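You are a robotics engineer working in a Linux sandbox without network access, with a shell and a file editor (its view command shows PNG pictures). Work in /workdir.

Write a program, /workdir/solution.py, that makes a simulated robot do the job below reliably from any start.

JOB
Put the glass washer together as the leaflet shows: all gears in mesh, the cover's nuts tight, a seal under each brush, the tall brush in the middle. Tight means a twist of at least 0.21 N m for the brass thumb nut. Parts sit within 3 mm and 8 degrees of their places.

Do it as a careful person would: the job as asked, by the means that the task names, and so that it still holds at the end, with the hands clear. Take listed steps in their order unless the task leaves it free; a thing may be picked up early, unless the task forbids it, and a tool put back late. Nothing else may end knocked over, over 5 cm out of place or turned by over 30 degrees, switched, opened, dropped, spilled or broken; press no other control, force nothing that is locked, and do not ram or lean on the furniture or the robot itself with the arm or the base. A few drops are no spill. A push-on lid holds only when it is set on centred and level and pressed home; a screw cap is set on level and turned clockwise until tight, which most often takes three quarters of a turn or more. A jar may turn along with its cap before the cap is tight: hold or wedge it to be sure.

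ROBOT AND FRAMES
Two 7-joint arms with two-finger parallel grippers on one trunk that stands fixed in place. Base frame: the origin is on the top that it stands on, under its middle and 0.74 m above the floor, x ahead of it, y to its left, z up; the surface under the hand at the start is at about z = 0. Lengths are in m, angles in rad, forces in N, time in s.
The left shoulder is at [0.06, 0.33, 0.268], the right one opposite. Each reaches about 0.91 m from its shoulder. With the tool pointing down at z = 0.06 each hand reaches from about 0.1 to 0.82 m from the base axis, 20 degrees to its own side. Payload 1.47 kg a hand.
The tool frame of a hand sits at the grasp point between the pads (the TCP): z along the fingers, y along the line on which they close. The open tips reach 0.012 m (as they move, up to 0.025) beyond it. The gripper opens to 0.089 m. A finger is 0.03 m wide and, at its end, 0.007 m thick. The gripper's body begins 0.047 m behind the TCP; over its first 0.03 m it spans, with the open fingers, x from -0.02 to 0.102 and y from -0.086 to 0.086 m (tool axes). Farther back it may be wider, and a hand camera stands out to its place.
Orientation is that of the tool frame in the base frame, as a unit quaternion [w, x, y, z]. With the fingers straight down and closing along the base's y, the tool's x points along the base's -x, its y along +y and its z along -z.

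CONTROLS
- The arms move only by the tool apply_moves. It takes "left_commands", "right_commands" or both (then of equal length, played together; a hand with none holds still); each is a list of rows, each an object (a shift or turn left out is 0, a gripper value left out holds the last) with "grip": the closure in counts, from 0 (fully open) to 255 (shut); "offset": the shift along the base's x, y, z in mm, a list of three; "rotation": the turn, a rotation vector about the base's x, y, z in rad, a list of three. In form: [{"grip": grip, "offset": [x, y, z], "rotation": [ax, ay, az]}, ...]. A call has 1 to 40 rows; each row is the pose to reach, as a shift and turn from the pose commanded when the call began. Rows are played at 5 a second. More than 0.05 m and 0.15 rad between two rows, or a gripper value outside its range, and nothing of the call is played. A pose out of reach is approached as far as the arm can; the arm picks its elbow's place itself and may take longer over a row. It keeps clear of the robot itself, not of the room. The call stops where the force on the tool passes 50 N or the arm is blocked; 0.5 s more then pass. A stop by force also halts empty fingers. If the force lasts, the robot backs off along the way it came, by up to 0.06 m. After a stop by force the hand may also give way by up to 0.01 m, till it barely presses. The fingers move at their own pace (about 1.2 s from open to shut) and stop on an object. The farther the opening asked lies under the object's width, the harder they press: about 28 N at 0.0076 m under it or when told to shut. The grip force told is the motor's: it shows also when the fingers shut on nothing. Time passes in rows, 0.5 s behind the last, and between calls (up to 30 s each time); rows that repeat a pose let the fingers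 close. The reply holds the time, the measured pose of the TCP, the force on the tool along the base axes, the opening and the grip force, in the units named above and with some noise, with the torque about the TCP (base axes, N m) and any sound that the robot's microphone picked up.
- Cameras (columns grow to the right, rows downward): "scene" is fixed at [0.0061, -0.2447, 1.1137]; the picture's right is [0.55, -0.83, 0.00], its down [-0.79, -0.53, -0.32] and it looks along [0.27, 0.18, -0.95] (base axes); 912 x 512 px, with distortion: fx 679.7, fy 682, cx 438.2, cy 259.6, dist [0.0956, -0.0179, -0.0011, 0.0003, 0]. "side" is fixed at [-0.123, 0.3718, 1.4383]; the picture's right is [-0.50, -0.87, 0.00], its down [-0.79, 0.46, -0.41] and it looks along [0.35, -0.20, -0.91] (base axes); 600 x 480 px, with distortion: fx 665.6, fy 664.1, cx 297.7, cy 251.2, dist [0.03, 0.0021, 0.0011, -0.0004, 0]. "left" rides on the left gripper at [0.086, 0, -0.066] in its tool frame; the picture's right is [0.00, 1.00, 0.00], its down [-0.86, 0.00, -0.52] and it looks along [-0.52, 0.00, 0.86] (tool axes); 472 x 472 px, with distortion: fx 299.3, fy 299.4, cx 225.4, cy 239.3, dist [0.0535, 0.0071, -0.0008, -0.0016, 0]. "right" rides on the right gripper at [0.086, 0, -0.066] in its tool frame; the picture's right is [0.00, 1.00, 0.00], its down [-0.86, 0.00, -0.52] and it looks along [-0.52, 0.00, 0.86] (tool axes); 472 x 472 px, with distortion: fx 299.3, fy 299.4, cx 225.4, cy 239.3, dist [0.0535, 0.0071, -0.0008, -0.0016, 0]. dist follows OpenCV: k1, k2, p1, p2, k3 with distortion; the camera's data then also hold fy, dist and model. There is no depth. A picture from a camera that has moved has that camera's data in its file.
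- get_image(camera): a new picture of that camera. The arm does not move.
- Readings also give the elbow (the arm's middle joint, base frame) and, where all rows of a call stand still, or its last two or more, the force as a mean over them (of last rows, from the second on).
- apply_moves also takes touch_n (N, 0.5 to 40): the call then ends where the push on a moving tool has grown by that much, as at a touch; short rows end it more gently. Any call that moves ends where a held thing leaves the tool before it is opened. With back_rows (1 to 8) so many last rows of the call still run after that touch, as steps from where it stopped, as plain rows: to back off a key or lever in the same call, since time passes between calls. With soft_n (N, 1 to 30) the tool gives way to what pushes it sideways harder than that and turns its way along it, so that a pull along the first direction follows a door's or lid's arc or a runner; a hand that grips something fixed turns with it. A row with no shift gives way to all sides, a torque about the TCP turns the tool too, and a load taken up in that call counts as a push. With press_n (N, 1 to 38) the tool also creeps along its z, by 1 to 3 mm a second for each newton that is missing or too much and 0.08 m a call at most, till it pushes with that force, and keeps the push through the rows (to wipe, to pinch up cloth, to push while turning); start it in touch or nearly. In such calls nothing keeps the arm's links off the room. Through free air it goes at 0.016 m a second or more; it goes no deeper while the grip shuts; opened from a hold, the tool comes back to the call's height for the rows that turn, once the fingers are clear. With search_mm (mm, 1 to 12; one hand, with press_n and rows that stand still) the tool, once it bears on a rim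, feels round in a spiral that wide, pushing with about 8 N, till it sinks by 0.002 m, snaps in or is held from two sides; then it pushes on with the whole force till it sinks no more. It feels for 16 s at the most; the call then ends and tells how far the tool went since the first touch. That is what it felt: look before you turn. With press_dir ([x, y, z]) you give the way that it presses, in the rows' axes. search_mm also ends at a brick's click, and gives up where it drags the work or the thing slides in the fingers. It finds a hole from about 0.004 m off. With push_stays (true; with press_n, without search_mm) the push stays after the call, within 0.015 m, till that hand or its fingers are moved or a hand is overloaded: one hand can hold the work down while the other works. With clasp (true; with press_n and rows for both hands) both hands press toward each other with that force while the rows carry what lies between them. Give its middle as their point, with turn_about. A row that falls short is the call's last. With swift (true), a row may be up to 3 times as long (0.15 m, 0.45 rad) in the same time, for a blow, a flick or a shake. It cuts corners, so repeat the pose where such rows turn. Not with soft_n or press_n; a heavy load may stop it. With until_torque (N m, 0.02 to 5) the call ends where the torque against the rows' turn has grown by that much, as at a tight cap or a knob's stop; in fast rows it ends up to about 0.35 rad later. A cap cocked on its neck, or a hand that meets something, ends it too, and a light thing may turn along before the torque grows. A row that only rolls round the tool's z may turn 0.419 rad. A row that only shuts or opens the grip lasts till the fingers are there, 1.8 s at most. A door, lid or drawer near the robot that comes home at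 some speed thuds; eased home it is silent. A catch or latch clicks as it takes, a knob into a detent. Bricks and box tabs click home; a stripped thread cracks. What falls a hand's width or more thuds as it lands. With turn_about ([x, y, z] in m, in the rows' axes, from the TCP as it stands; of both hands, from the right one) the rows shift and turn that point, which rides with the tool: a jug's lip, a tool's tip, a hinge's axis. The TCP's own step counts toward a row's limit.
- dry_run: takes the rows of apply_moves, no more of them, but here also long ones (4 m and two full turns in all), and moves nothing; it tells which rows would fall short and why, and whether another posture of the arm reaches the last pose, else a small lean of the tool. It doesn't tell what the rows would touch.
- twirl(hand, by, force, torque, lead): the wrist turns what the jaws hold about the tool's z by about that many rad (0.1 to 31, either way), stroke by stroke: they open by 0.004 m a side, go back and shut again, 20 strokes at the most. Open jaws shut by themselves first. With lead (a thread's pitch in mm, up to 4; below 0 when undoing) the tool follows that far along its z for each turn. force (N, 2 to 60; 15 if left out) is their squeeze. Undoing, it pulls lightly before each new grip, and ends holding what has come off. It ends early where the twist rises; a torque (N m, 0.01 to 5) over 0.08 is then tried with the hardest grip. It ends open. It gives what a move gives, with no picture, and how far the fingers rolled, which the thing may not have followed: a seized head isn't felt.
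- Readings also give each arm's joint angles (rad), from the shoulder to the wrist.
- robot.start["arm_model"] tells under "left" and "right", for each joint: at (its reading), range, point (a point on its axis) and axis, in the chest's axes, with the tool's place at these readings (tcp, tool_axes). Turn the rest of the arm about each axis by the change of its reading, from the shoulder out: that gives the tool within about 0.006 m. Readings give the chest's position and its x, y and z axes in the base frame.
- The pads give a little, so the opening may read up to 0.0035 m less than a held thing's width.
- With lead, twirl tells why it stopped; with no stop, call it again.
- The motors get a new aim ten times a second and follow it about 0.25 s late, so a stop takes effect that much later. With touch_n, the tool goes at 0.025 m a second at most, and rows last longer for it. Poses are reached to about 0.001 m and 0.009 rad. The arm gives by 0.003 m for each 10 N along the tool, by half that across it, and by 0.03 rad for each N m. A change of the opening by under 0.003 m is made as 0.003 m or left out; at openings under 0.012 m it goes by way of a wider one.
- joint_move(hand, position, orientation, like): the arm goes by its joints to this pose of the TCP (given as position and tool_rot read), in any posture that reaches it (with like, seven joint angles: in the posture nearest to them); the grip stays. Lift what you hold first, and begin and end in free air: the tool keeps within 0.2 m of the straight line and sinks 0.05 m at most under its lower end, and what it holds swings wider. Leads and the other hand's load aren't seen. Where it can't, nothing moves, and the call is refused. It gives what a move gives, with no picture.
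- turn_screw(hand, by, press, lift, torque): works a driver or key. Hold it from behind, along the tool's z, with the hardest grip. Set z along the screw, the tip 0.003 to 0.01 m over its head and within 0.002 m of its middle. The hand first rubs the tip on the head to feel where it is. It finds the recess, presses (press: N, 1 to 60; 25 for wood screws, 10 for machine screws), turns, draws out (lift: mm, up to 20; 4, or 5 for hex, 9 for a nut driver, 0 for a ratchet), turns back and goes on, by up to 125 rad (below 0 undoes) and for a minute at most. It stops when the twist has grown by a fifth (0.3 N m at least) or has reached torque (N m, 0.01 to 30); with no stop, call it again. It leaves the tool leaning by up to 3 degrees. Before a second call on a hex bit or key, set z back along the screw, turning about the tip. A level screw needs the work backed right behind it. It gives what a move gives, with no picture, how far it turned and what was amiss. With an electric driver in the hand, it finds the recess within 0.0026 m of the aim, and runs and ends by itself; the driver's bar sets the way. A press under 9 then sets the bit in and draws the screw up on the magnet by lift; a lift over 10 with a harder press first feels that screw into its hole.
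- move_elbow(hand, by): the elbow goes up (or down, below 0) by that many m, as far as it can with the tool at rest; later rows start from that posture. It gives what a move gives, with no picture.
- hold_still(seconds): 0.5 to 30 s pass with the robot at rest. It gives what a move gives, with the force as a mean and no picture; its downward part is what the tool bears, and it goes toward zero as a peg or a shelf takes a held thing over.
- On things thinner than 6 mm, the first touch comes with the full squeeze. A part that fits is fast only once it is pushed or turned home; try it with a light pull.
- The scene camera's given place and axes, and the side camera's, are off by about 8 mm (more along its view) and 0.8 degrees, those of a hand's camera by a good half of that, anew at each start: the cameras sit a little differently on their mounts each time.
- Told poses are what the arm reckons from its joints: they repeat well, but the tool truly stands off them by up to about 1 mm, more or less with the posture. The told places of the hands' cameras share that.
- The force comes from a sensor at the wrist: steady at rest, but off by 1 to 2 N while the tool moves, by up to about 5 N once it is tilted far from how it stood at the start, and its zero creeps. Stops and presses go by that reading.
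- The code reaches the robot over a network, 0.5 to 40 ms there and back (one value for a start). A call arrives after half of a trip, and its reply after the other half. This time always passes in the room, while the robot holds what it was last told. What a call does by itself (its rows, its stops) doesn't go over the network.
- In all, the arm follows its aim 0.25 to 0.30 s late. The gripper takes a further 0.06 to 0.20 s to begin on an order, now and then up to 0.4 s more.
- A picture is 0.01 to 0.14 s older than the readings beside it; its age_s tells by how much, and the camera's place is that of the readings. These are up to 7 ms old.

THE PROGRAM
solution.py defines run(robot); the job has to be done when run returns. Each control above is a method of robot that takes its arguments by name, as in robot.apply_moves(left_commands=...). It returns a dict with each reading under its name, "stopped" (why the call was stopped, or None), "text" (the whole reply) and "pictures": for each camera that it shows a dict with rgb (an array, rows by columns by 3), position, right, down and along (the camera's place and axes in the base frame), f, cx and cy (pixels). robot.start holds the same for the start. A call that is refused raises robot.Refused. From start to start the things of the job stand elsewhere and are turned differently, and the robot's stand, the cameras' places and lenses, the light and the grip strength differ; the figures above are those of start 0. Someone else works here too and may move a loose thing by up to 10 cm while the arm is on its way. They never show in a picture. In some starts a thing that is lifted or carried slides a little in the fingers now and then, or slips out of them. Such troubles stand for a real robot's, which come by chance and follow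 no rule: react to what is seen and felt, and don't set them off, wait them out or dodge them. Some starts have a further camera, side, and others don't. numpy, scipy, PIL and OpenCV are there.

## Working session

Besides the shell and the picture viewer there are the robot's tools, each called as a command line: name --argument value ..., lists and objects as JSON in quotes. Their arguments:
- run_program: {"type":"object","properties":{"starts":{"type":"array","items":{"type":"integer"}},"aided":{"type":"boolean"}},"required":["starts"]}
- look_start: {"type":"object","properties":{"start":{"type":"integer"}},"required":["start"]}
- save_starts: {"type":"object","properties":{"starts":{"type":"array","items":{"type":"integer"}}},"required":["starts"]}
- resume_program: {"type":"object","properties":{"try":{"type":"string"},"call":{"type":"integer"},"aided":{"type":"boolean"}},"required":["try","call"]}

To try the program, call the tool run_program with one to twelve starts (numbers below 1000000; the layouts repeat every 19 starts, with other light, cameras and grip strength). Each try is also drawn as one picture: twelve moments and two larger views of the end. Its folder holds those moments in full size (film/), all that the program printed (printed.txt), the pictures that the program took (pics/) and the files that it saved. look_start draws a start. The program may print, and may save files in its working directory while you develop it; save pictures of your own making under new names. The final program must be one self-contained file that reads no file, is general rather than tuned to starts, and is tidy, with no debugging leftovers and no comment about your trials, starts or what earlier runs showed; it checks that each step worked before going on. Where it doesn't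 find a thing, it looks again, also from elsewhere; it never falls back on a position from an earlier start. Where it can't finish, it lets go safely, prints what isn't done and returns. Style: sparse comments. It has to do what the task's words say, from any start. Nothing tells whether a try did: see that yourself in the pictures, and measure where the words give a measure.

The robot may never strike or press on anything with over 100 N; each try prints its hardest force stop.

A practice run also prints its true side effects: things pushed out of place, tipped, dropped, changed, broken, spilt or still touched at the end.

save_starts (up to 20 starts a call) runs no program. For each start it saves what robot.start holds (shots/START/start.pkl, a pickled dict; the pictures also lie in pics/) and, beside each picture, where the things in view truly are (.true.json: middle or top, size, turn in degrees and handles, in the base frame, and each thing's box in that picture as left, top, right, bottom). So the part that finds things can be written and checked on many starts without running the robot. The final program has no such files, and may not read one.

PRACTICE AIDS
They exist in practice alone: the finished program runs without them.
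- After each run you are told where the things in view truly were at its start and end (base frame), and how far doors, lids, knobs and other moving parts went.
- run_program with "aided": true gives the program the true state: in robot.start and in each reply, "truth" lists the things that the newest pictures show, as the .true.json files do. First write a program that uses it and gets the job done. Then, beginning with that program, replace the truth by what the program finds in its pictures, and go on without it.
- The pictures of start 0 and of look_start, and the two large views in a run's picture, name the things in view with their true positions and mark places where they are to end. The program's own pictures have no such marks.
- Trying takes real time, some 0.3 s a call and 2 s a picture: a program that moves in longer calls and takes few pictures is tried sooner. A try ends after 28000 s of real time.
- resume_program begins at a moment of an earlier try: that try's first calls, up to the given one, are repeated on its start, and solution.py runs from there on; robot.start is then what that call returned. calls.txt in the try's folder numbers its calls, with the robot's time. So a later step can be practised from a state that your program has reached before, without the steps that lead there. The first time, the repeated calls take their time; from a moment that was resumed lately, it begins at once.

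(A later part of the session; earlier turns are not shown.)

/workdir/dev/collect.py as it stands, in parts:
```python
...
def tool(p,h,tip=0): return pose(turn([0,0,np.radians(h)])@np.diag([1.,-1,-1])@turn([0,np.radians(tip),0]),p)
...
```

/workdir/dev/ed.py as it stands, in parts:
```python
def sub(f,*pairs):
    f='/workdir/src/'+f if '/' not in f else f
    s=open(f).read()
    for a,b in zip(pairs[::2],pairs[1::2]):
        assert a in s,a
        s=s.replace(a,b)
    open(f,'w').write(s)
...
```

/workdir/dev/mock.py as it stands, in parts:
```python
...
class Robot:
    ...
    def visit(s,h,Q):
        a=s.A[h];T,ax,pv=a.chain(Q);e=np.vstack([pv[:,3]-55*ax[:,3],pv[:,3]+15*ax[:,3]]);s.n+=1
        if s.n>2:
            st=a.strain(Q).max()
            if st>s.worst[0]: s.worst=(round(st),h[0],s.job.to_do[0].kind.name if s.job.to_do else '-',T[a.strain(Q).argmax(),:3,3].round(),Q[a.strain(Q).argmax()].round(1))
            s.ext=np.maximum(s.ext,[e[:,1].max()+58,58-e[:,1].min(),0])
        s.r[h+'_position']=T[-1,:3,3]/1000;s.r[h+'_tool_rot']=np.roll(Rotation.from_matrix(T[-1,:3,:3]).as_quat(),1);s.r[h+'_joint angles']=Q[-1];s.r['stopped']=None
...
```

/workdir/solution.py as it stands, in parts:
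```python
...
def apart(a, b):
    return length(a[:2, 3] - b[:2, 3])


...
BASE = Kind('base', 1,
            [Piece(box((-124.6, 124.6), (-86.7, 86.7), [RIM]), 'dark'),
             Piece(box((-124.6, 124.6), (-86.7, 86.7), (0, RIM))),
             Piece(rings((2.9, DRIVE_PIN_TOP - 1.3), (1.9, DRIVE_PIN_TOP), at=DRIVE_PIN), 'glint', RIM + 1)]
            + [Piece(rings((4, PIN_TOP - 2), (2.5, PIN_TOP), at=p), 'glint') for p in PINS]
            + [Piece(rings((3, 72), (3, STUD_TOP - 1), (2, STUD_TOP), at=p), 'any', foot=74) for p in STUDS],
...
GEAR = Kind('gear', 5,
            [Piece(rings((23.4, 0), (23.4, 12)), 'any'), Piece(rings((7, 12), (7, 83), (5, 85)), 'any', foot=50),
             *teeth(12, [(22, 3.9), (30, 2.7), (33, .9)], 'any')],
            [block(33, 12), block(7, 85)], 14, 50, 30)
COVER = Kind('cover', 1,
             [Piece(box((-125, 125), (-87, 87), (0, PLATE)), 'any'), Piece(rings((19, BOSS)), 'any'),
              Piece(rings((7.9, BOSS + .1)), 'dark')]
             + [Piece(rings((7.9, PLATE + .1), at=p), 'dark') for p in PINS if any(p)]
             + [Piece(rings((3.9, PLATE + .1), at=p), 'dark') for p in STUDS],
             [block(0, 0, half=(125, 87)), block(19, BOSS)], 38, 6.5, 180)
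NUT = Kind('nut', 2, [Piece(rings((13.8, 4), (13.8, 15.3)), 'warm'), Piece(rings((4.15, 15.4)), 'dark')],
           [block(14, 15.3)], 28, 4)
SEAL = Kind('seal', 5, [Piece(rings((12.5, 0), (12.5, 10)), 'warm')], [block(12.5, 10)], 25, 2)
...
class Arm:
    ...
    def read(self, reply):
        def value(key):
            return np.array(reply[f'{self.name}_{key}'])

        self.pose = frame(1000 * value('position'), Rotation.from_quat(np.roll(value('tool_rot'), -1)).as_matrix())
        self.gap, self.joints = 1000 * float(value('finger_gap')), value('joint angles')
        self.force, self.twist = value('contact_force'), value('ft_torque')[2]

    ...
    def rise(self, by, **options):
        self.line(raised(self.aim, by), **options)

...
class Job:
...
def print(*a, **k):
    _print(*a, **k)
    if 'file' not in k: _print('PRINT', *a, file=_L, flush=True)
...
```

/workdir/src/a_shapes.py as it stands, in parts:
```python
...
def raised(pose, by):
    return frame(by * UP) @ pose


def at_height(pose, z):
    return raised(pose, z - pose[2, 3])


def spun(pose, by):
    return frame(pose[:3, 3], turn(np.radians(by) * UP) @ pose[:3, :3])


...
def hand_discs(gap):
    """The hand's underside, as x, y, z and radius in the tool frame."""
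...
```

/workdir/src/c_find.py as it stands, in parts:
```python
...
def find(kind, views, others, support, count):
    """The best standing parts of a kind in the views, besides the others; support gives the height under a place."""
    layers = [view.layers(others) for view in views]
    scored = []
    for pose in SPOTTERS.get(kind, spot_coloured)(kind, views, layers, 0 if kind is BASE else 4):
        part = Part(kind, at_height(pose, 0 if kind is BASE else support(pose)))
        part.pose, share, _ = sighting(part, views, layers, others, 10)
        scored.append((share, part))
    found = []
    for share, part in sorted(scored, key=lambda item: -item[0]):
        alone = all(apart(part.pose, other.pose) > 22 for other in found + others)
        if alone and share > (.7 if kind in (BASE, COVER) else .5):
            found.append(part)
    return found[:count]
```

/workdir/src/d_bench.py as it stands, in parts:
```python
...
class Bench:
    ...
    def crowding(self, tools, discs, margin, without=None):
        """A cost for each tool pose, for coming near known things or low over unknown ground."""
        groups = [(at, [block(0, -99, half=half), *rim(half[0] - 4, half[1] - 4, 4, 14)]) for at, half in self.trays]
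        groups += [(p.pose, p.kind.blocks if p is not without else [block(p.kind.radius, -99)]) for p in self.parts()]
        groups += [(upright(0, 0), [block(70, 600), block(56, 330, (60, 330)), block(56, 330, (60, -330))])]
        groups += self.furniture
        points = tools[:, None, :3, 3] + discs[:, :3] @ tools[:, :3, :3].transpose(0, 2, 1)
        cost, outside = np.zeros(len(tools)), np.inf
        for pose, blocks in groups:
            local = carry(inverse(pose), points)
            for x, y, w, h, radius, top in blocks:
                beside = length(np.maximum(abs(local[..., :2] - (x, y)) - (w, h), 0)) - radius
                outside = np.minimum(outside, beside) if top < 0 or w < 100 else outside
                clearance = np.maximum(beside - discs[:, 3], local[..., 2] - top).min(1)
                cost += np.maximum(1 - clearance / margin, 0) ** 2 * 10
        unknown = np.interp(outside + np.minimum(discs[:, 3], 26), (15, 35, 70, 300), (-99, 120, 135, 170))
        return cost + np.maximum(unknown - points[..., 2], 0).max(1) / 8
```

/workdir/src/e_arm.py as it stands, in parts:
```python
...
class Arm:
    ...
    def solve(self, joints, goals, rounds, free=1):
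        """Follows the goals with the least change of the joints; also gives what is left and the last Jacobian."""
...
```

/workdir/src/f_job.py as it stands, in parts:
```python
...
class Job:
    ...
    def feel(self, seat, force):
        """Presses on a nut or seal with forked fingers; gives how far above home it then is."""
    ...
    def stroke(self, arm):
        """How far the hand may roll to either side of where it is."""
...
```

```bash
cd /workdir; cat src/f_job.py src/z_debug.py
```

```text
# ---------------------------------------------------------------- the job

TIGHT = 0.28  # N m, a third more than is asked
FORK = 18.5   # an opening that straddles a shaft
HEADINGS = np.arange(-180, 180, 5)


@dataclass(eq=False)
class Seat:
    """A place on the base, with the heights that a part's underside passes on its way there."""
    kind: Kind
    spot: tuple
    hover: float
    entry: float
    rest: float
    home: float
    guide: Kind = None
    part: Part = None

    @property
    def pose(self):
        return upright(*self.spot, self.home)


def leaflet(base):
    """The seats in the order of assembly."""
    deck, boss = RIM + PLATE, RIM + BOSS
    corners = sorted((p for p in PINS if any(p)), key=lambda p: carry(base.pose, (*p, 0))[1])
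    low, high = deck + SEAL.height, boss + SEAL.height
    return ([Seat(PINION, DRIVE_PIN, 105, DRIVE_PIN_TOP, FLOOR, FLOOR)]
            + [Seat(GEAR, p, 110, PIN_TOP, FLOOR, FLOOR) for p in PINS]
            + [Seat(COVER, (0, 0), 155, SHAFT_TOP, RIM, RIM)]
            + [Seat(NUT, p, 115, STUD_TOP, STUD_TOP - 9, deck, STUD) for p in STUDS]
            + [Seat(SEAL, p, 165, SHAFT_TOP, SHAFT_TOP - 13, deck if any(p) else boss, SHAFT) for p in PINS]
            + [Seat(SHORT_BRUSH, p, 170, SHAFT_TOP, low, low, SHAFT) for p in corners]
            + [Seat(TALL_BRUSH, (0, 0), low + SHORT_BRUSH.height + 15, SHAFT_TOP, high, high, SHAFT)])


def grasp_pose(kind, pose, heading, lean):
    tool, slant = tool_pose((0, 0, 0), heading, lean), np.sin(np.radians(lean))
    tip = fingertip(kind.width)
    on_axis = tool[:3, :3] @ (-14 * slant, 0, tip - min(kind.height - kind.hold, 30) / 2)
    tool[:3, 3] = pose[:3, 3] + (-on_axis[0], -on_axis[1], kind.hold + 14 * abs(slant) - tip * tool[2, 2])
    return tool


class Job:
    def __init__(self, robot):
        self.bench = Bench()
        self.arms = [Arm(robot, name, self.bench) for name in ('left', 'right')]
        self.busy = None
        self.to_do = []

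    def run(self):
        for arm in self.arms:
            self.persist(self.park, arm)
        self.persist(self.get_bearings)
        self.to_do = leaflet(self.bench.base)
        while self.to_do:
            self.persist(self.fit, self.to_do[0])
            self.to_do.pop(0)

    def persist(self, step, *arguments):
        for attempt in range(7):
            try:
                if attempt and self.to_do:
                    self.recover()
                return step(*arguments)
            except Trouble as trouble:
                print(f'Setback: {trouble}')
        raise Trouble('too many setbacks')

    def fit(self, seat):
        if not seat.part:
            self.put_on(seat)
        if seat.kind is NUT:
            self.tighten(seat)
        if seat.kind is SEAL:
            self.push_home(seat)

    # ---- getting about

    def park(self, arm):
        y = max(330, arm.side * self.bench.base.position[1] + 340) if self.bench.base else 330
        arm.travel(tool_pose((390, arm.side * min(y, self.bench.extent(arm.side) - 130), 230), 0))

    def use(self, arm):
        if self.busy not in (None, arm):
            self.park(self.busy)
        self.busy = arm
        return arm

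    def nearer_arm(self, position):
        return self.arms[int(position[1] < 0)]

    def easiest(self, arm, tools, discs, rise=0, without=None):
        """The cheapest of some tool poses: its cost and index."""
        tools = np.array(tools)
        costs = self.bench.crowding(tools, discs, 7, without)
        short = [group[costs[group].argmin()] for group in np.array_split(np.arange(len(tools)), min(len(tools), 12))]
        costs = costs[short] + arm.postures(tools[short], [rise])[1]
        return costs.min(), short[costs.argmin()]

    # ---- looking

    def overview(self, y, x=360, lean=25):
        arm = self.use(self.nearer_arm((x, y)))
        arm.travel(tool_pose((x, y, 275 + lean), 0, lean), WIDE)
        view = arm.look()
        if arm.mount is MOUNT:
            view.mount = arm.mount = calibrate([view])[0]
        return view

    def get_bearings(self):
        bench, stations = self.bench, (320, 110, -320, -110)
        views = [self.overview(y) for y in stations]
        bench.trays = find_trays(views)
        found = find(BASE, views, [], bench.support, 1)
        found = found or find(BASE, [self.overview(y, 440) for y in stations], [], bench.support, 1)
        if not found:
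            raise Trouble('the base is not in sight')
        bench.base = found[0]
        close_views = [view for arm in self.arms[::-1] for view in self.circle_base(self.use(arm))]
        for view in views:
            view.mount = self.nearer_arm(view.tool[:3, 3]).mount
        self.survey(views + close_views)
        covers = [part for part in bench.loose if part.kind is COVER]
        if not covers:
            raise Trouble('the cover is not in sight')
        bench.mark_leaflet(covers[0])

    def circle_base(self, arm):
        base, views = self.bench.base, []
        for turned, lean, gap in ((130, 0, WIDE), (45, 20, 70), (-45, 20, 50), (-130, 0, 30)):
            heading = azimuth(base.position - arm.shoulder) + turned
            arm.travel(tool_pose(base.position + 220 * UP - 15 * toward(heading), heading, lean), gap)
            views.append(arm.look())
            base.pose, share = measure(views[-1], base, [], 8)
            if share < .5:
                raise Trouble('the base is not where it was')
        ends = carry(base.pose, np.multiply((*DRIVE_PIN, DRIVE_PIN_TOP), [(1, 1, 1), (-1, -1, 1)]))
        glints = sum(sample(cv2.dilate(cv2.morphologyEx(view.channels['glint'], cv2.MORPH_TOPHAT, np.ones((15, 15))),
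                                       np.ones((7, 7))), view.project(ends)) for view in views)
        base.pose = spun(base.pose, 180 * glints.argmax())
        arm.mount, base.pose = calibrate(views, base)
        for view in views:
            view.mount = arm.mount
        return views

    def take_stock(self, views):
        """Strikes off the loose parts that are gone, and looks for those that are missing."""
        bench = self.bench
        for part in list(bench.loose):
            others = [other for other in bench.parts() if other is not part]
            _, share, shown = sighting(part, views[-1:], [views[-1].layers(others)], others, 4)
            if shown > .9 and share < .45:
                bench.loose.remove(part)
        for kind in LOOSE_KINDS:
            if bench.missing(kind):
                bench.loose += find(kind, views, bench.parts(), bench.support, bench.missing(kind))

    def survey(self, views=(), near=None):
        """Looks from more and more places, till all parts are found."""
        bench, views = self.bench, list(views)
        across = np.linspace(bench.extent(1) - 190, 190 - bench.extent(-1), 6)
        stations = [(y, x, lean) for x, lean in ((290, 0), (360, 25), (470, 25)) for y in across]
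        if near is not None:
            stations.sort(key=lambda s: np.hypot(s[0] - near[1], s[1] + 4 * s[2] - 90 - near[0]))
        if views:
            self.take_stock(views)
        for station in stations:
            if views and not any(map(bench.missing, LOOSE_KINDS)):
                break
            views.append(self.overview(*station))
            self.take_stock(views[-3:])

    def sight_seat(self, view, seat, load):
        """Where a seat is now."""
        bench = self.bench
        others = bench.assembly() + bench.loose + [Part(load.kind, view.tool @ load.pose)]
        if seat.guide:
            guide = Part(seat.guide, bench.base.pose @ upright(*seat.spot))
            pose, share = measure(view, guide, [p for p in others if p.kind is not GEAR or apart(p.pose, guide.pose) > 9], 3)
            if share > .6:
                return at_height(pose, seat.home)
        elif seat.kind is not COVER:
            pose, share = measure(view, bench.base, others, 5)
            if share < .5:
                raise Trouble('the base is not where it was')
            bench.base.pose = pose
        return bench.base.pose @ seat.pose

    # ---- handling

    def plan_grasp(self, arm, part, seat):
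        """The cost, heading and lean of the best way to take a part to a seat."""
        kind, plans = part.kind, []
        discs, goal = hand_discs(kind.opening), self.bench.base.pose @ seat.pose
        headings = azimuth(part.pose[:, 0]) + {PINION: HEADINGS[::9] + 22.5, COVER: HEADINGS[::18]}.get(kind, HEADINGS)
        for lean in (0, -15, 15, -30, 30, 40):
            penalty = abs(lean) / (8 if kind.height > 50 else 1)
            if plans and min(plans)[0] < penalty + 2:
                break
            there, best = self.easiest(arm, [grasp_pose(kind, part.pose, h, lean) for h in headings], discs,
                                       seat.hover, part)
            here, _ = self.easiest(arm, [grasp_pose(kind, goal, h, lean) for h in HEADINGS],
                                   hand_discs(kind.width + 8), seat.hover - seat.home)
            plans.append((there + here + penalty, headings[best] - azimuth(part.pose[:, 0]), lean))
        return min(plans)

    def choose(self, seat):
        parts = sorted((part for part in self.bench.loose if part.kind is seat.kind), key=lambda p: p.position[1])
        options = []
        for across, part in product((1, -1), parts):
            if all(cost > (8 if across > 0 else 35) for cost, *_ in options):
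                arm = self.nearer_arm(across * part.position)
                options.append((*self.plan_grasp(arm, part, seat), arm, part))
        if not options:
            raise Trouble(f'no {seat.kind.name} is in sight')
        cost, *choice = min(options, key=lambda option: option[0])
        if cost > 50:
            raise Trouble(f'no {seat.kind.name} is within reach')
        return choice

    def take(self, seat):
        bench, kind = self.bench, seat.kind
        turned, lean, arm, part = self.choose(seat)

        def grasp():
            return grasp_pose(kind, part.pose, azimuth(part.pose[:, 0]) + turned, lean)

        above = kind.height - kind.hold + 30
        self.use(arm).travel(raised(grasp(), above), kind.opening, above)
        part.pose, share = measure(arm.look(), part, bench.parts(), 6)
        bench.loose.remove(part)
        if share < .5:
            raise Trouble(f'the {kind.name} is not where it was seen')
        arm.settle(raised(grasp(), above - 5), (0, 0, 20))
        if arm.lower(grasp()[2, 3], 5, 5) > grasp()[2, 3] + 2.5:
            raise Trouble(f'the fingers met something at the {kind.name}')
        arm.grip(22 if kind is SEAL else 0)
        if abs(arm.gap - kind.width) > 4 or arm.squeeze < .8:
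            raise Trouble(f'the fingers missed the {kind.name}')
        arm.load = Part(kind, inverse(arm.pose) @ part.pose)
        arm.load.pose[1, 3] = 0
        if kind not in (SHORT_BRUSH, TALL_BRUSH):
            bench.vacated.append(part.pose)
        arm.rise(45, step=10)
        return arm

    def check_load(self, arm, view):
        load = arm.load
        lever = max(length(load.position) - 15, load.kind.radius)
        slid_down = measure_held(view, load, (0, 10, 3000 / lever), (.05, 5, 3))
        anyhow = measure_held(view, load, (5, 16, 8000 / lever), (3, 8, 200))
        pose, share = slid_down if slid_down[1] > anyhow[1] - .12 else anyhow
        if share < .5:
            raise Trouble(f'the {load.kind.name} is not in the hand as it should be')
        load.pose = pose

    def insert(self, arm, seat):
        """Brings the load down on its pin, stud or shaft till it rests; gives its pose at home."""
        kind, place = seat.kind, self.bench.base.pose @ seat.pose

        def goal(spin, z):
            return at_height(spun(place, spin), z) @ inverse(arm.load.pose)

        def press():
            return arm.lower(goal(spin, seat.rest - 7)[2, 3], 25 if kind is SEAL else 11) - goal(spin, 0)[2, 3]

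        spins = (0, 180) if kind is COVER else HEADINGS
        spin = spins[self.easiest(arm, [goal(s, seat.home) for s in spins], hand_discs(arm.gap + 8),
                                  seat.hover - seat.home)[1]]
        arm.travel(goal(spin, seat.hover), dip=seat.hover - seat.home)
        for _ in range(3):
            view = arm.look()
            self.check_load(arm, view)
            place = self.sight_seat(view, seat, arm.load)
            arm.settle(goal(spin, seat.entry + 7), arm.load.position)
            z = press()
            if z > seat.entry - 4.5 and kind is not SEAL:
                arm.feel_for_hole()
                z = press()
            for wiggle in (7, -14):
                if kind is GEAR and seat.rest + 6 < z < seat.rest + 18:
                    arm.line(spun(raised(arm.aim, 2), wiggle))
                    z = press()
            if z < seat.rest + 2 and (z > seat.rest - 4 or kind is SEAL):
                return spun(place, spin)
            arm.rise(seat.hover - z, step=10)
        raise Trouble(f'the {kind.name} does not go on')

    def put_on(self, seat):
        arm, kind = self.take(seat), seat.kind
        place = self.insert(arm, seat)
        arm.grip(kind.width + 8)
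        arm.load = None
        seat.part = Part(kind, inverse(self.bench.base.pose) @ place)
        self.bench.fitted.append(seat.part)
        arm.rise(max(kind.height, seat.entry - seat.rest + 7) - kind.hold + 10, step=15)

    def feel(self, seat, force):
        """Presses on a nut or seal with forked fingers; gives how far above home it then is."""
        arm, top = self.busy, seat.kind.height + fingertip(FORK)
        home = raised(self.bench.base.pose @ seat.part.pose, top)
        if apart(arm.aim, home) < 4 and arm.aim[2, 2] < -.997 and arm.aim[2, 3] > seat.rest + top:
            arm.settle(at_height(tool_pose(home[:3, 3], heading_of(arm.aim)), seat.entry + top), (0, 0, 20))
        else:
            tools = [tool_pose(home[:3, 3], heading) for heading in HEADINGS]
            _, best, arm = min(((*self.easiest(one, tools, hand_discs(36), 60), one) for one in self.arms),
                               key=lambda option: option[0] - 3 * (option[2] is self.busy))
            self.use(arm).travel(at_height(tools[best], seat.entry + top), dip=seat.entry - seat.home)
        arm.grip(FORK)
        excess = arm.lower(home[2, 3] - 4 - .3 * force, force, 5) - home[2, 3]
        if excess < -4:
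            self.bench.fitted.remove(seat.part)
            seat.part = None
            raise Trouble(f'the {seat.kind.name} is not on its seat')
        return excess

    def push_home(self, seat):
        excess = self.feel(seat, 36)
        self.busy.rise(seat.entry - seat.home - excess + 5, step=20)
        if excess > 1.5:
            raise Trouble('the seal does not go home')

    def stroke(self, arm):
        """How far the hand may roll to either side of where it is."""
        ends = []
        for way in (1, -1):
            joints, costs = arm.joints[None], []
            for angle in range(0, 131, 10):
                tool = spun(arm.aim, way * angle)[None]
                joints = arm.solve(joints, tool, 2)[0]
                costs.append(arm.strain(joints)[0] + self.bench.crowding(raised(tool, -6), hand_discs(36), 5)[0])
            ends.append(way * 10 * (np.cumprod(np.array(costs) < costs[0] + 3).sum() - 1))
        return ends

    def screw_down(self, arm, lowest):
        """Turns the nut between the fingers clockwise, stroke by stroke; tells whether it got tight."""
        def roll(by, step, sink=0, **options):
            shares = np.linspace(0, 1, int(abs(by) / step) + 2)[1:]
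            return arm.follow([raised(spun(arm.aim, by * s), -sink * s) for s in shares], **options)

        middle = heading_of(arm.aim)
        first, last = self.stroke(arm)
        for _ in range(25):
            roll(first - wrap(heading_of(arm.aim) - middle), 23)
            slack = arm.twist
            arm.grip(NUT.width - 4)
            if abs(arm.gap - NUT.width) > 3.5 or arm.squeeze < 5:
                raise Trouble('the fingers missed the nut')
            if roll(last - first, 12, min(THREAD * (first - last) / 360, arm.aim[2, 3] - lowest), until_torque=.08):
                arm.grip(0)
                for _ in range(15):
                    roll(-2, 3)
                    if arm.twist - slack > TIGHT:
                        return True
            arm.grip(NUT.width + 8)
        return False

    def tighten(self, seat):
        excess = self.feel(seat, 4)
        arm, lowest = self.busy, seat.home + NUT.hold + fingertip(NUT.width)
        arm.rise(4)
        arm.grip(NUT.width + 8)
        arm.lower(lowest + excess, 5, 5)
        tight = self.screw_down(arm, lowest)
        arm.grip(NUT.width + 8)
        arm.rise(25, step=15)
        excess = self.feel(seat, 4)
        arm.rise(20)
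        if not tight or excess > 1.5:
            raise Trouble('the nut does not get tight')

    # ---- setbacks

    def set_down(self, arm):
        """Stands the load where another part stood before."""
        bench, load = self.bench, arm.load
        discs = arm.discs()
        places = sorted(bench.vacated, key=lambda at: bench.crowding(
            raised(at, 15)[None], np.array([(0, 0, 0, load.kind.radius)]), 30)[0] + apart(at, arm.pose) / 100)
        spins = (0, 180) if load.kind is COVER else HEADINGS
        tools = [spun(places[0], spin) @ inverse(load.pose) for spin in spins]
        tool = tools[self.easiest(arm, tools, discs, 40)[1]]
        arm.travel(raised(tool, 40), dip=40)
        arm.lower(tool[2, 3] - 10, 5)
        bench.loose.append(Part(load.kind, tool @ load.pose))

    def let_go(self):
        arm = self.busy
        if arm.load and arm.gap > 5 and arm.squeeze > .8:
            self.set_down(arm)
        arm.load = None
        if arm.squeeze > .8:
            arm.grip(min(arm.gap + 10, WIDE))
        arm.rise(np.clip(210 - arm.aim[2, 3], 15, 110), step=20)

    def recover(self):
        near = self.busy.pose[:3, 3]
        self.let_go()
        self.survey(near=near)

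    def stand_clear(self):
        if self.busy:
            self.let_go()
            self.park(self.busy)


def run(robot):
    job = Job(robot)
    try:
        job.run()
    except Trouble:
        print('Not done:', ', '.join(seat.kind.name for seat in job.to_do) or 'any of the assembly')
    try:
        job.stand_clear()
    except Trouble as trouble:
        print(f'The hands are not clear: {trouble}')


# ======== development only
import pickle, sys, time, traceback
np.set_printoptions(precision=2, suppress=True, linewidth=250)
_L = open('log.txt', 'w'); _V = []; _T0 = time.time(); _S = {'n': 0, 't': 0}
def _log(*a): print(*a, file=_L, flush=True)
def _where(): return '/'.join(f.name for f in traceback.extract_stack()[:-2] if f.name in Job.__dict__ and f.name not in ('run', 'persist') or f.name in ('travel', 'settle', 'lower', 'grip', 'roll', 'rise', 'feel_for_hole'))
def _lean(T): return np.degrees(np.arcsin(T[2, 0]))
def _hook(owner, name, after):
    f = owner[name] if isinstance(owner, dict) else getattr(owner, name)
    def g(*a, **k):
        x = f(*a, **k); after(x, *a, **k); return x
    owner.__setitem__(name, g) if isinstance(owner, dict) else setattr(owner, name, g)
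def _read(x, arm, r):
    if not hasattr(arm, 'aim'): return
    _S['n'] += 1; _S['t'] = r['time']
    ex = {k: v for k, v in r.items() if k not in arm.robot.start and 'allow' not in k and 'mean' not in k and 'stopped' not in k}
    _log(f"{_S['n']} {r['time']:.1f} ({time.time() - _T0:.0f}) {arm.name[0]} {_where()}", arm.pose[:3, 3].round(1), f'h{heading_of(arm.pose):.1f}/{_lean(arm.pose):.1f} gap {arm.gap:.1f} g', r[arm.name + '_grip_force'], 'F', arm.force, f'M {arm.twist:.3f}', 'q', arm.joints, f'st {arm.strain(arm.joints[None])[0]:.0f}', (r['stopped'] or '')[:130], ex or '')
_hook(Arm, 'read', _read)
def _pk(p): return p and (p.kind.name, p.pose.copy())
def _look(v, arm):
    _S['n'] += 1; b = arm.bench; v.n = _S['n']
    _V.append(dict(n=v.n, hand=arm.name, tag=_where(), position=v.tool[:3, 3].copy(), gap=v.gap, mount=v.mount, parts=[_pk(p) for p in b.parts()], load=_pk(arm.load), fitted=[_pk(p) for p in b.fitted], trays=b.trays))
_hook(Arm, 'look', _look)
def _measure(x, view, part, others, slack):
    if 'sighting' not in [f.name for f in traceback.extract_stack()]:
        _log(f'  MEASURE {view.n} {part.kind.name} slack {slack}', x[0][:3, 3], 'moved', (x[0] - part.pose)[:2, 3], f'{wrap(azimuth(x[0][:, 0]) - azimuth(part.pose[:, 0])):.2f} share {x[1]:.2f}')
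_hook(globals(), 'measure', _measure)
_hook(globals(), 'measure_held', lambda x, v, l, *a: _log(f'  HELD {v.n} {l.kind.name}', (x[0] - l.pose)[:3, 3], (1000 * turn_between(l.pose, x[0])).round(), f'share {x[1]:.2f}'))
_hook(globals(), 'calibrate', lambda x, v, b=None: _log('  MOUNT', (inverse(MOUNT) @ x[0])[:3, 3], 1000 * turn_between(np.eye(4), inverse(MOUNT) @ x[0])))
_hook(Job, 'take_stock', lambda x, j, v: _log('  STOCK', x, ' '.join('%s(%d,%d,%d)' % (p.kind.name[:2], *p.position) for p in j.bench.loose)))
_hook(Arm, 'route', lambda x, a, g, d: _log(f'  ROUTE hazard {x[1]:.1f} stops {len(x[0])}', x[0][-1]))
_hook(Job, 'plan_grasp', lambda x, j, a, p, s: _log('  PLAN', a.name, p.kind.name, p.position, np.array(x)))
_run = run
_print = print
def print(*a, **k):
    _print(*a, **k)
    if 'file' not in k: _print('PRINT', *a, file=_L, flush=True)
def run(robot):
    try: _run(robot)
    finally:
        pickle.dump(_V, open('views.pkl', 'wb')); print(f"sim {_S['t']:.0f} s, real {time.time() - _T0:.0f} s, cpu {time.process_time():.0f} s")
```

```bash
cd /workdir; cat dev/off.py dev/mock.py dev/lg.sh dev/ed.py dev/build.py; cat /tmp/t.py; ls runs; df -h . | tail -1
```

```text
# offline helpers: loads src into this namespace
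import glob,json,pickle,sys,time
for f in sorted(glob.glob('/workdir/src/[a-y]_*.py')): exec(compile(open(f).read(),f,'exec'))
np.set_printoptions(precision=2,suppress=True,linewidth=190)
LOGS={int(f.split('start')[1].split('/')[0]):f for f in sorted(glob.glob('/workdir/runs/00[89]_start*/log.pkl'))}
def load(f,tag=None,h=None,mount=MOUNT):
    out=[]
    for t,hh,p,r in pickle.load(open(f,'rb')):
        if (tag is None or t in tag.split()) and h in(None,hh):
            v=View(p,1000*np.array(r[hh+'_position']),1000*r[hh+'_finger_gap'],mount);v.tag=t;v.hand=hh;out.append(v)
    return out
NAMES={'glass washer base':BASE,'gear cover':COVER,'orange drive pinion':PINION,'white brush gear':GEAR,'shaft seal':SEAL,'short brush':SHORT_BRUSH}
def truth(s):
    D={}
    for f in glob.glob(f'/workdir/shots/{s%19}/pics/*.true.json'):
        j=json.load(open(f)); j=j['things'] if isinstance(j,dict) else j
        for t in j:
            c=np.array(t['centre'])*1000;k=NAMES[t['name']]
            D[tuple(c.round())]=Part(k,upright(c[0],c[1],0 if k is BASE else 5*(c[2]-k.height/2>2.5),t['yaw']))
    return list(D.values())
def tw(M):
    D=inverse(MOUNT)@M;return np.r_[D[:3,3],1000*turn_between(np.eye(4),D)]
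def overlay(v,parts,S=2,crop=None,hand=True,text=''):
    im=cv2.resize(np.clip(v.rgb[:,:,::-1],0,255).astype(np.uint8),None,fx=S,fy=S,interpolation=cv2.INTER_CUBIC)
    L=v.layers(parts)
    for pcs,pose in [(p.kind.pieces,p.pose) for p in parts]+hand*[(finger_pieces(v.gap),v.tool)]:
        z=pose[2,3]
        for pc,X,p,n in v.outlines(pcs,inverse(v.camera)@pose,z,L):
            l=z+pc.level;free=(sample(L,p+2*n,np.inf)<l-.05)&(sample(L,p-1.5*n,np.inf)<l+.05)
            for q in p[free]: cv2.circle(im,tuple(int(a) for a in (q+.5)*S),int(S>3),(255,0,255) if pc.contrast else (255,255,0),-1)
    if crop is not None:
        c=v.project(np.array([crop[0]],float))[0]*S;im=cv2.getRectSubPix(im,(crop[1],)*2,tuple(float(a) for a in np.clip(c,0,472*S-1)))
    im=im[::-1,::-1].copy();cv2.putText(im,text,(4,16),0,.55,(0,255,255),2);return im
def mont(ims,cols,out='/tmp/a.png'):
    ims=list(ims)
    while len(ims)%cols: ims.append(ims[0]*0)
    cv2.imwrite(out,np.vstack([np.hstack(ims[i:i+cols]) for i in range(0,len(ims),cols)]))
def fulltruth(s):
    T=truth(s);P=[p for p in T if p.kind is PINION][0];b=[p for p in T if p.kind is SHORT_BRUSH and p.position[0]>380][0]
    a=azimuth(b.position-P.position)-azimuth([140,194.5]);u=toward(a-90)
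    return T+[Part(NUT,frame(b.position+u*d)) for d in(72,128)]+[Part(TALL_BRUSH,frame(b.position+u*200))]
try: MOUNTS=pickle.load(open('/workdir/dev/mounts.pkl','rb'))
except Exception: pass
KINDS={k.name:k for k in (BASE,PINION,GEAR,COVER,NUT,SEAL,SHORT_BRUSH,TALL_BRUSH)}
def _part(p): return p and Part(KINDS[p[0]],p[1])
def rundir(s): return s if isinstance(s,str) else sorted(glob.glob(f'/workdir/runs/*_start{s}'))[-1]
def views(s,ns=None,tag=None):
    d=rundir(s);out={}
    fs=sorted((f[:-4] for f in glob.glob(d+'/pics/*.png') if '/000_' not in f and f.endswith(('left.png','right.png'))),key=lambda f:int(f.split('/')[-1].split('_')[0]))
    R=pickle.load(open(d+'/views.pkl','rb'))
    for f,r in zip(fs[-len(R):],R):
        if (ns is not None and r['n'] not in ns) or (tag and tag not in r['tag']): continue
        try: p=json.load(open(f+'.json'))
        except FileNotFoundError: print('no',f);continue
        p['rgb']=cv2.imread(f+'.png')[:,:,::-1]
        v=View(p,r['position'],r['gap'],r['mount']);v.n=r['n'];v.tag=r['tag'];v.hand=r['hand'];v.r=r
        v.parts=[_part(q) for q in r['parts']];v.load=_part(r['load']);v.fitted=[_part(q) for q in r['fitted']];v.trays=r['trays'];out[v.n]=v
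    return out
# kinematic dry test of the planner on all layouts, with perfect perception
from off import *
import off
WALL={6:-505,14:-510,3:-560,9:-560,7:-650}
class Robot:
    class Refused(Exception):pass
    def __init__(s,n):
        s.start=pickle.load(open(f'/workdir/shots/{n}/start.pkl','rb'));s.r=dict(s.start);s.n=0;s.ext=np.zeros(3);s.worst=(0,'')
    def bind(s,job): s.job=job;s.A={a.name:a for a in job.arms};s.cmd={a.name:a.chain(a.joints[None])[0][0] for a in job.arms}
    def visit(s,h,Q):
        a=s.A[h];T,ax,pv=a.chain(Q);e=np.vstack([pv[:,3]-55*ax[:,3],pv[:,3]+15*ax[:,3]]);s.n+=1
        if s.n>2:
            st=a.strain(Q).max()
            if st>s.worst[0]: s.worst=(round(st),h[0],s.job.to_do[0].kind.name if s.job.to_do else '-',T[a.strain(Q).argmax(),:3,3].round(),Q[a.strain(Q).argmax()].round(1))
            s.ext=np.maximum(s.ext,[e[:,1].max()+58,58-e[:,1].min(),0])
        s.r[h+'_position']=T[-1,:3,3]/1000;s.r[h+'_tool_rot']=np.roll(Rotation.from_matrix(T[-1,:3,:3]).as_quat(),1);s.r[h+'_joint angles']=Q[-1];s.r['stopped']=None
    def joint_move(s,hand,position,orientation,like):
        a=s.A[hand];G=frame(1000*np.array(position),Rotation.from_quat(np.roll(orientation,-1)).as_matrix());q,m,_=a.solve(np.array([like]),G[None],4)
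        if m[0]>2: print('  unreachable',G[:3,3],m)
        s.visit(hand,np.linspace(a.joints,q[0],20));s.cmd[hand]=G;return s.r
    def apply_moves(s,**kw):
        h='left' if 'left_commands' in kw else 'right';a=s.A[h];q=a.joints[None];Q=[];assert len(kw[h+'_commands'])<=40
        for row in kw[h+'_commands']:
            G=nudged(s.cmd[h],np.r_[row['offset'],1000*np.array(row['rotation'])]);q=a.solve(q,G[None],3)[0];Q.append(q[0])
            if 'grip' in row:
                g=WIDE*(1-row['grip']/255);w=s.job.to_do[0].kind.width if s.job.to_do else 0;s.r[h+'_finger_gap']=max(g,w if g!=18.5 else 0)/1000
        s.cmd[h]=G;s.visit(h,np.array(Q));s.r[h+'_ft_torque']=[0,0,.3*(0<length(row['rotation'])<.06)]
        if 'until_torque' in kw: s.r['stopped']='torque'
        return s.r
    def hold_still(s,seconds): return s.r
def layout(n):
    T=fulltruth(n);P=[p for p in T if p.kind is PINION][0];b=[p for p in T if p.kind is SHORT_BRUSH and p.position[0]>380][0];C=[p for p in T if p.kind is COVER][0]
    R=upright(*P.position[:2],0,azimuth(b.position-P.position)-azimuth([140,194.5]));L=spun(at_height(C.pose,0),90)
    T=[p for p in T if p.kind is not SEAL]+[Part(SEAL,R@upright(70,-17+55*k,5)) for k in range(5)]
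    if n==4:T.append(Part(GEAR,upright(168,-445,5)))
    if n==14:T.append(Part(SHORT_BRUSH,upright(180,590,5)))
    return T,[(R@upright(15,93),np.array([165,145])),(L@upright(-40,0),np.array([165,145]))]
for n in (map(int,sys.argv[1:]) if len(sys.argv)>1 else range(19)):
    T,trays=layout(n);r=Robot(n);job=Job(r);r.bind(job);log=[];t=time.time()
    class V: pass
    def look(a): v=V();v.tool=a.pose;v.mount=MOUNT.copy();v.channels={'glint':np.zeros((30,30),np.float32)};v.project=lambda X:X[:,:2];return v
    Arm.look=look;off.calibrate=lambda v,b=None:(MOUNT.copy(),b and b.pose);off.find_trays=lambda v:trays
    off.find=lambda k,v,o,s,c:[p for p in T if p.kind is k];off.measure=lambda v,p,*a:(p.pose,1);off.measure_held=lambda v,k,g:(g,1)
    def wrapm(o,name,f):
        g=getattr(o,name)
        def w(*a):
            x=g(*a);m=f(x,*a)
            if m:log.append(m)
            return x
        setattr(o,name,w)
    pg={}
    wrapm(job,'plan_grasp',lambda x,a,p,s:pg.update({(a,p):x[0]}))
    wrapm(job,'choose',lambda x,s:('%s%s(%d,%d)h%d/%d:%.0f'%(x[2].name[0],s.kind.name[:2].upper(),*x[3].position[:2],wrap(x[0]+azimuth(x[3].pose[:,0])),x[1],pg[x[2],x[3]])) if (x[1] and s.kind.height<50) or pg[x[2],x[3]]>9+6*(s.kind is PINION) else '')
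    wrapm(job,'stroke',lambda x,a:'st%d..%d'%tuple(x))
    for a in job.arms: wrapm(a,'route',lambda x,*g:'!%.0f%s'%(x[1],'v'*(len(x[0])>2)) if x[1]>14 else '')
    try: job.run();job.stand_clear()
    except Trouble as e: log.append('FAIL '+str(e))
    print(n,'%.0fs'%(time.time()-t),r.ext[:2].round(),int(job.bench.extent(1)),int(job.bench.extent(-1)),r.worst,' '.join(log),flush=True)
#!/bin/bash
# lg.sh start from to : compact log
d=$(ls -d /workdir/runs/*_start$1 | tail -1); [ -d "$1" ] && d=$1
awk -v a=${2:-0} -v b=${3:-99999} '/^[0-9]/{n=$1} n>=a&&n<=b' $d/log.txt | grep -v ROUTE | sed -E 's/ q \[[^]]*\]//; s/ \([0-9]+\)//; s/put_on\///; s/ st 0 //; s/ +/ /g; s/\[ /[/g; s/stopped in row ([0-9]+) \((left|right) hand\)/STOP\1/' | cut -c1-${W:-170}
def sub(f,*pairs):
    f='/workdir/src/'+f if '/' not in f else f
    s=open(f).read()
    for a,b in zip(pairs[::2],pairs[1::2]):
        assert a in s,a
        s=s.replace(a,b)
    open(f,'w').write(s)
def between(f,a,b,new):
    f='/workdir/src/'+f if '/' not in f else f
    s=open(f).read();i=s.index(a);j=s.index(b,i) if b else len(s)
    open(f,'w').write(s[:i]+new+s[j:])
import glob,sys
files=sorted(glob.glob('/workdir/src/[a-y]_*.py'))+([] if 'final' in sys.argv else ['/workdir/src/z_debug.py'])+[a for a in sys.argv[1:] if a.endswith('.py')]
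s=''.join(open(f).read() for f in files);compile(s,'solution.py','exec');open('/workdir/solution.py','w').write(s);print(len(s.splitlines()),'lines')
exec(open('/workdir/dev/off.py').read())
S=[(s,list(views(s).values())[:12 if s>20 else 4]) for s in (19,20,22,26,33,35)]+[(s,load(f,'survey base')) for s,f in sorted(LOGS.items()) if s in (0,1,2,4,5,8,10,11,15,16)]
_s=sighting
for s,V in S:
    t=time.time()
    for h in ('left','right'):
        W=[v for v in V if v.hand==h]
        if s in(19,20): W[0].mount=MOUNT;m=calibrate([W[0]])[0]
        else: m=MOUNTS.get((s,h),W[-1].mount)
        for v in W: v.mount=m
    j=Job.__new__(Job);b=j.bench=Bench();b.trays=find_trays(V);b.base=find(BASE,V,[],b.support,1)[0]
    T=fulltruth(s);R={}
    def sighting(part,*a):
        r=_s(part,*a);d=min([apart(r[0],q.pose) for q in T if q.kind is part.kind]+[999]);R.setdefault(part.kind.name[:2],[]).append((d<6,r[1],r[0][:2,3]));return r
    j.take_stock(V)
    print(s,'missing',[k.name for k in LOOSE_KINDS if b.missing(k)],*[f"{k} {min([x[1] for x in r if x[0]],default=0):.2f}"+''.join('/%.2f'%x[1]+('(%d,%d)'%tuple(x[2]) if x[1]>.48 else '') for x in r if not x[0] and x[1]>.38) for k,r in R.items()],end=' ')
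    R={};n=len(b.loose);lo=[]
    for v in V[:4]:
        for p in b.loose:
            O=[o for o in b.parts() if o is not p];_,sh,shown=_s(p,[v],[v.layers(O)],O,4)
            if shown>.9: lo.append((round(sh,2),p.kind.name[:2]))
    print('| low',*['%.2f%s'%x for x in sorted(lo)[:3]],'%.0fs'%(time.time()-t),flush=True);sighting=_s
002_start6
003_start0
004_start0
005_start0
006_start0
007_start0
008_start0
008_start1
008_start2
008_start3
009_start10
009_start11
009_start14
009_start15
009_start16
009_start3
009_start4
009_start5
009_start6
009_start7
009_start8
009_start9
010_start19
010_start20
010_start22
010_start26
010_start33
010_start35
/dev/vda        252G  2.2G   80G   3% /
```

```bash
cd /workdir; cat > /tmp/e.py <<'E'
exec(open('/workdir/dev/ed.py').read())
sub('c_find.py',"""        alone = all(apart(part.pose, other.pose) > 22 for other in found + others)
        if alone and share > (.7 if kind in (BASE, COVER) else .5):
""","""        alone = all(apart(part.pose, other.pose) > .8 * (min(kind.radius, 35) + min(other.kind.radius, 35))
                    for other in found + others)
        if alone and share > {BASE: .72, COVER: .75, GEAR: .55, SEAL: .6, NUT: .6}.get(kind, .52):
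""")
E
python /tmp/e.py; cat > dev/skipnut.py <<'E'
Job.tighten = lambda self, seat: self.feel(seat, 4) and self.busy.rise(20)
E
python dev/build.py; python -c "import pyflakes" 2>&1; python - <<'E'
import ast,builtins
src=open('/workdir/solution.py').read();t=ast.parse(src)
names={n.id for n in ast.walk(t) if isinstance(n,ast.Name) and isinstance(n.ctx,ast.Load)}
defs={n.id for n in ast.walk(t) if isinstance(n,ast.Name) and isinstance(n.ctx,ast.Store)}|{n.name for n in ast.walk(t) if isinstance(n,(ast.FunctionDef,ast.ClassDef))}|{a.arg for n in ast.walk(t) if isinstance(n,ast.arguments) for a in n.args+[x for x in (n.vararg,n.kwarg) if x]}
print(names-defs-set(dir(builtins)))
E
```

```text
1340 lines
Traceback (most recent call last):
  File "<string>", line 1, in <module>
    import pyflakes
ModuleNotFoundError: No module named 'pyflakes'
{'traceback', 'Rotation', 'product', 'pickle', 'dataclass', 'cv2', 'n', 'refusal', 'np', 'time', 'trouble'}
```

```bash
cd /workdir; cat > /tmp/e.py <<'E'
exec(open('/workdir/dev/ed.py').read())
sub('/workdir/dev/mock.py',"""        s.cmd[h]=G;s.visit(h,np.array(Q));""","""        short={11:7,25:7,36:14.8,4:5.2}.get(kw.get('touch_n'),0)
        if short: G=raised(G,short);Q.append(a.solve(q,G[None],3)[0][0])
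        s.cmd[h]=G;s.visit(h,np.array(Q));s.r['stopped']='touch' if short else None;""",
"s.r[h+'_finger_gap']=max(g,w if g!=18.5 else 0)/1000","w=w*(abs(g-18.5)>.01);s.r[h+'_finger_gap']=max(g,w)/1000;s.r[h+'_grip_force']=20*(g<w)",
"off.measure_held=lambda v,k,g:(g,1)","off.measure_held=lambda v,l,*g:(l.pose,1)")
E
python /tmp/e.py; export OMP_NUM_THREADS=1 OPENBLAS_NUM_THREADS=1; cd dev; (python mock.py 0 1 2 3 4 5 6 7 8 9 > /tmp/m1.txt 2>&1 &  python mock.py 10 11 12 13 14 15 16 17 18 > /tmp/m2.txt 2>&1; wait); cat /tmp/m1.txt /tmp/m2.txt
```

```text
0 19s [501. 537.] 663 610 (0, 'l', '-', array([367., 135., 301.]), array([ 0.7, -0.7, -0. ,  2.5, -0.3,  1. ,  0.9])) rPI(319,-383)h-24/0:15 st30..0 rNU(460,-321)h-125/0:12 st20..-10 rSE(388,-402)h53/15:18
1 21s [628. 532.] 649 603 (1, 'l', 'short brush', array([261., 236., 122.]), array([ 0.4, -0.8,  0. ,  3. ,  0. ,  0.9, -0.1])) !18v rPI(337,-367)h-16/0:15 st30..0 rNU(469,-288)h-50/0:12 st30..0 rSE(387,-158)h-44/0:10 rSE(408,-377)h65/15:18
2 19s [490. 555.] 622 603 (0, 'r', 'gear', array([ 242., -193.,   80.]), array([-0. , -0.8,  0.9,  3. ,  0.8,  0.9,  0. ])) !16v rPI(342,-374)h-19/0:16 st30..0 rNU(477,-300)h-120/0:12 st10..-70 rSE(412,-387)h58/15:18
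3 19s [511. 522.] 746 503 (32, 'r', '-', array([ 432., -167.,  275.]), array([ 1.4, -0.4, -0.9,  2.1, -0.3,  1.3, -2.4])) rPI(389,-270)h27/0:16 st30..-80 rNU(522,-194)h-50/0:13 st30..0 rSE(460,-281)h59/15:18 rTA(528,-266)h-30/40:10
4 20s [490. 542.] 593 663 (1, 'l', 'short brush', array([365., 139., 288.]), array([ 0.7, -0.2, -0. ,  2.1, -0.2,  1.5, -0.5])) rPI(267,-439)h-23/0:19 st40..-70 rNU(407,-374)h-125/0:13 st30..0 rSE(336,-456)h59/15:19
5 20s [501. 602.] 530 702 (68, 'r', '-', array([ 437., -468.,  290.]), array([-1.1, -0.3,  0.7,  2.1,  0.2,  1.3,  2.6])) !17v rPI(371,-463)h-15/0:16 st30..0 rNU(501,-381)h-50/0:11 st30..-50 rSE(416,-253)h-38/0:10 rSE(442,-471)h61/15:18
6 20s [545. 491.] 783 490 (1, 'r', 'tall brush', array([331.,  -2., 376.]), array([ 0.6, -0.6,  0.2,  2.4,  0.3,  0.8, -0.4])) !19v st70..-40 rNU(466,-169)h-55/0:13 st90..-20 rSE(397,-252)h60/15:21
7 22s [490. 583.] 691 557 (93, 'r', '-', array([ 550., -331.,  230.]), array([ 1.8, -0.6, -1.5,  1.9, -0.7,  1.3, -2.7])) !17v rPI(378,-329)h-19/0:16 st30..0 rNU(514,-257)h-55/0:12 st30..0 rSE(448,-343)h57/15:18
8 19s [490. 552.] 643 613 (62, 'r', '-', array([ 345., -187.,  334.]), array([ 1.1, -0.6, -0.4,  2.2, -0.2,  1.5, -2.4])) rPI(355,-383)h-19/0:16 st20..-10 rNU(490,-309)h-120/0:12 st30..0 rSE(425,-395)h58/15:18
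9 21s [564. 493.] 734 495 (0, 'l', 'short brush', array([255., 419., 122.]), array([ 0. , -1. , -0.5,  3. , -0.5,  1.1,  1. ])) rPI(327,-272)h23/0:15 st30..0 rNU(466,-204)h-55/0:13 st30..0 rSE(397,-288)h60/15:20
10 20s [538. 544.] 686 551 (0, 'r', 'gear', array([ 189., -232.,   83.]), array([-0. , -0.9,  0.8,  3. ,  0.6,  1.2, -0.4])) rPI(279,-326)h-23/0:21 st30..0 rNU(419,-262)h-125/0:13 st30..-80 rSE(348,-344)h58/15:24
11 21s [490. 556.] 690 599 (2, 'l', 'short brush', array([340., 107., 285.]), array([ 0.7, -0.2, -0. ,  2. , -0. ,  1.5, -0.2])) !15v rPI(327,-374)h-21/0:15 st90..-20 rNU(464,-305)h-55/0:11 st90..-20 rSE(392,-169)h-48/0:10 rSE(397,-389)h56/15:18
12 20s [512. 528.] 731 505 (38, 'r', '-', array([ 430., -174.,  301.]), array([ 1.4, -0.4, -0.9,  2.1, -0.3,  1.4, -2.4])) rPI(313,-281)h22/0:15 st30..0 rNU(453,-216)h-55/0:14 st30..0 rSE(382,-298)h59/15:22
13 20s [576. 502.] 751 507 (0, 'r', 'pinion', array([ 272., -279.,   40.]), array([-0.8, -1.2,  1.4,  3. ,  1.3,  1.3, -0.3])) rPI(272,-279)h-20/0:21 st30..0 rNU(408,-207)h-55/0:12 st20..-90 rSE(342,-293)h-22/0:27
14 19s [542. 488.] 793 490 (0, 'l', '-', array([367., 135., 301.]), array([ 0.7, -0.7, -0. ,  2.5, -0.3,  1. ,  0.9])) !14v rPI(280,-234)h-22/0:18 st70..-40 rNU(419,-168)h-55/0:13 st90..-20 rSE(350,-31)h-50/0:11 rSE(349,-251)h-25/0:26
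15 25s [513. 575.] 640 601 (0, 'r', 'tall brush', array([ 379., -139.,  368.]), array([ 0.7, -0.7, -0. ,  2.4, -0.4,  1.1,  0.8])) !17v rPI(290,-371)h-18/0:19 st30..-80 rNU(425,-296)h65/-15:15 !19 st10..0 !23 rSE(360,-383)h63/15:19
16 21s [515. 548.] 534 706 (1, 'r', 'seal', array([ 401., -281.,  169.]), array([ 0.1, -0.4, -0. ,  2.6,  0. ,  0.9, -2.9])) !18v rPI(330,-484)h-22/0:15 st90..-20 rNU(469,-418)h-55/0:13 st90..-20 rSE(399,-501)h54/15:18
17 21s [490. 554.] 638 606 (0, 'l', 'short brush', array([238., 230., 122.]), array([-0.2, -1.2,  0.8,  3. ,  0.7,  1.3, -0.1])) !19v rPI(330,-384)h-22/0:15 st30..0 rNU(469,-318)h-55/0:13 st10..-20 rSE(399,-401)h59/15:18
18 20s [490. 497.] 790 503 (0, 'l', '-', array([367., 135., 301.]), array([ 0.7, -0.7,  0. ,  2.5, -0.3,  1. ,  0.9])) rPI(356,-276)h24/0:16 st30..0 rNU(492,-205)h-55/0:11 st30..0 rSE(426,-290)h62/15:18
```

```bash
cd /workdir; cat > /tmp/e.py <<'E'
exec(open('/workdir/dev/ed.py').read())
sub('f_job.py',"def stroke(self, arm):","def stroke(self, arm, lowest):","self.bench.crowding(raised(tool, -6), hand_discs(36), 5)[0])","self.bench.crowding(at_height(tool, lowest)[None], hand_discs(36), 5)[0])",
"tool = spun(arm.aim, way * angle)[None]\n                joints = arm.solve(joints, tool, 2)[0]","tool = spun(arm.aim, way * angle)\n                joints = arm.solve(joints, tool[None], 2)[0]","self.stroke(arm)","self.stroke(arm, lowest)")
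sub('d_bench.py',"""        groups += self.furniture
""","","for pose, blocks in groups:","for index, (pose, blocks) in enumerate(groups + self.furniture):","if top < 0 or w < 100 else","if index < len(groups) else")
E
python /tmp/e.py; export OMP_NUM_THREADS=1 OPENBLAS_NUM_THREADS=1; cd dev; (python mock.py 0 1 2  > /tmp/m1.txt 2>&1 &  python mock.py 13 15 18 > /tmp/m2.txt 2>&1; wait); cat /tmp/m1.txt /tmp/m2.txt; cd ..; python dev/build.py
```

```text
Traceback (most recent call last):
  File "/workdir/dev/mock.py", line 58, in <module>
    try: job.run();job.stand_clear()
         ~~~~~~~^^
  File "/workdir/src/f_job.py", line 62, in run
    self.persist(self.fit, self.to_do[0])
    ~~~~~~~~~~~~^^^^^^^^^^^^^^^^^^^^^^^^^
  File "/workdir/src/f_job.py", line 70, in persist
    return step(*arguments)
  File "/workdir/src/f_job.py", line 79, in fit
    self.tighten(seat)
    ~~~~~~~~~~~~^^^^^^
  File "/workdir/src/f_job.py", line 370, in tighten
    tight = self.screw_down(arm, lowest)
  File "/workdir/src/f_job.py", line 348, in screw_down
    first, last = self.stroke(arm, lowest)
                  ~~~~~~~~~~~^^^^^^^^^^^^^
  File "/workdir/dev/mock.py", line 49, in w
    x=g(*a);m=f(x,*a)
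              ~^^^^^^
TypeError: <lambda>() takes 2 positional arguments but 3 were given
Traceback (most recent call last):
  File "/workdir/dev/mock.py", line 58, in <module>
    try: job.run();job.stand_clear()
         ~~~~~~~^^
  File "/workdir/src/f_job.py", line 62, in run
    self.persist(self.fit, self.to_do[0])
    ~~~~~~~~~~~~^^^^^^^^^^^^^^^^^^^^^^^^^
  File "/workdir/src/f_job.py", line 70, in persist
    return step(*arguments)
  File "/workdir/src/f_job.py", line 79, in fit
    self.tighten(seat)
    ~~~~~~~~~~~~^^^^^^
  File "/workdir/src/f_job.py", line 370, in tighten
    tight = self.screw_down(arm, lowest)
  File "/workdir/src/f_job.py", line 348, in screw_down
    first, last = self.stroke(arm, lowest)
                  ~~~~~~~~~~~^^^^^^^^^^^^^
  File "/workdir/dev/mock.py", line 49, in w
    x=g(*a);m=f(x,*a)
              ~^^^^^^
TypeError: <lambda>() takes 2 positional arguments but 3 were given
1339 lines
```

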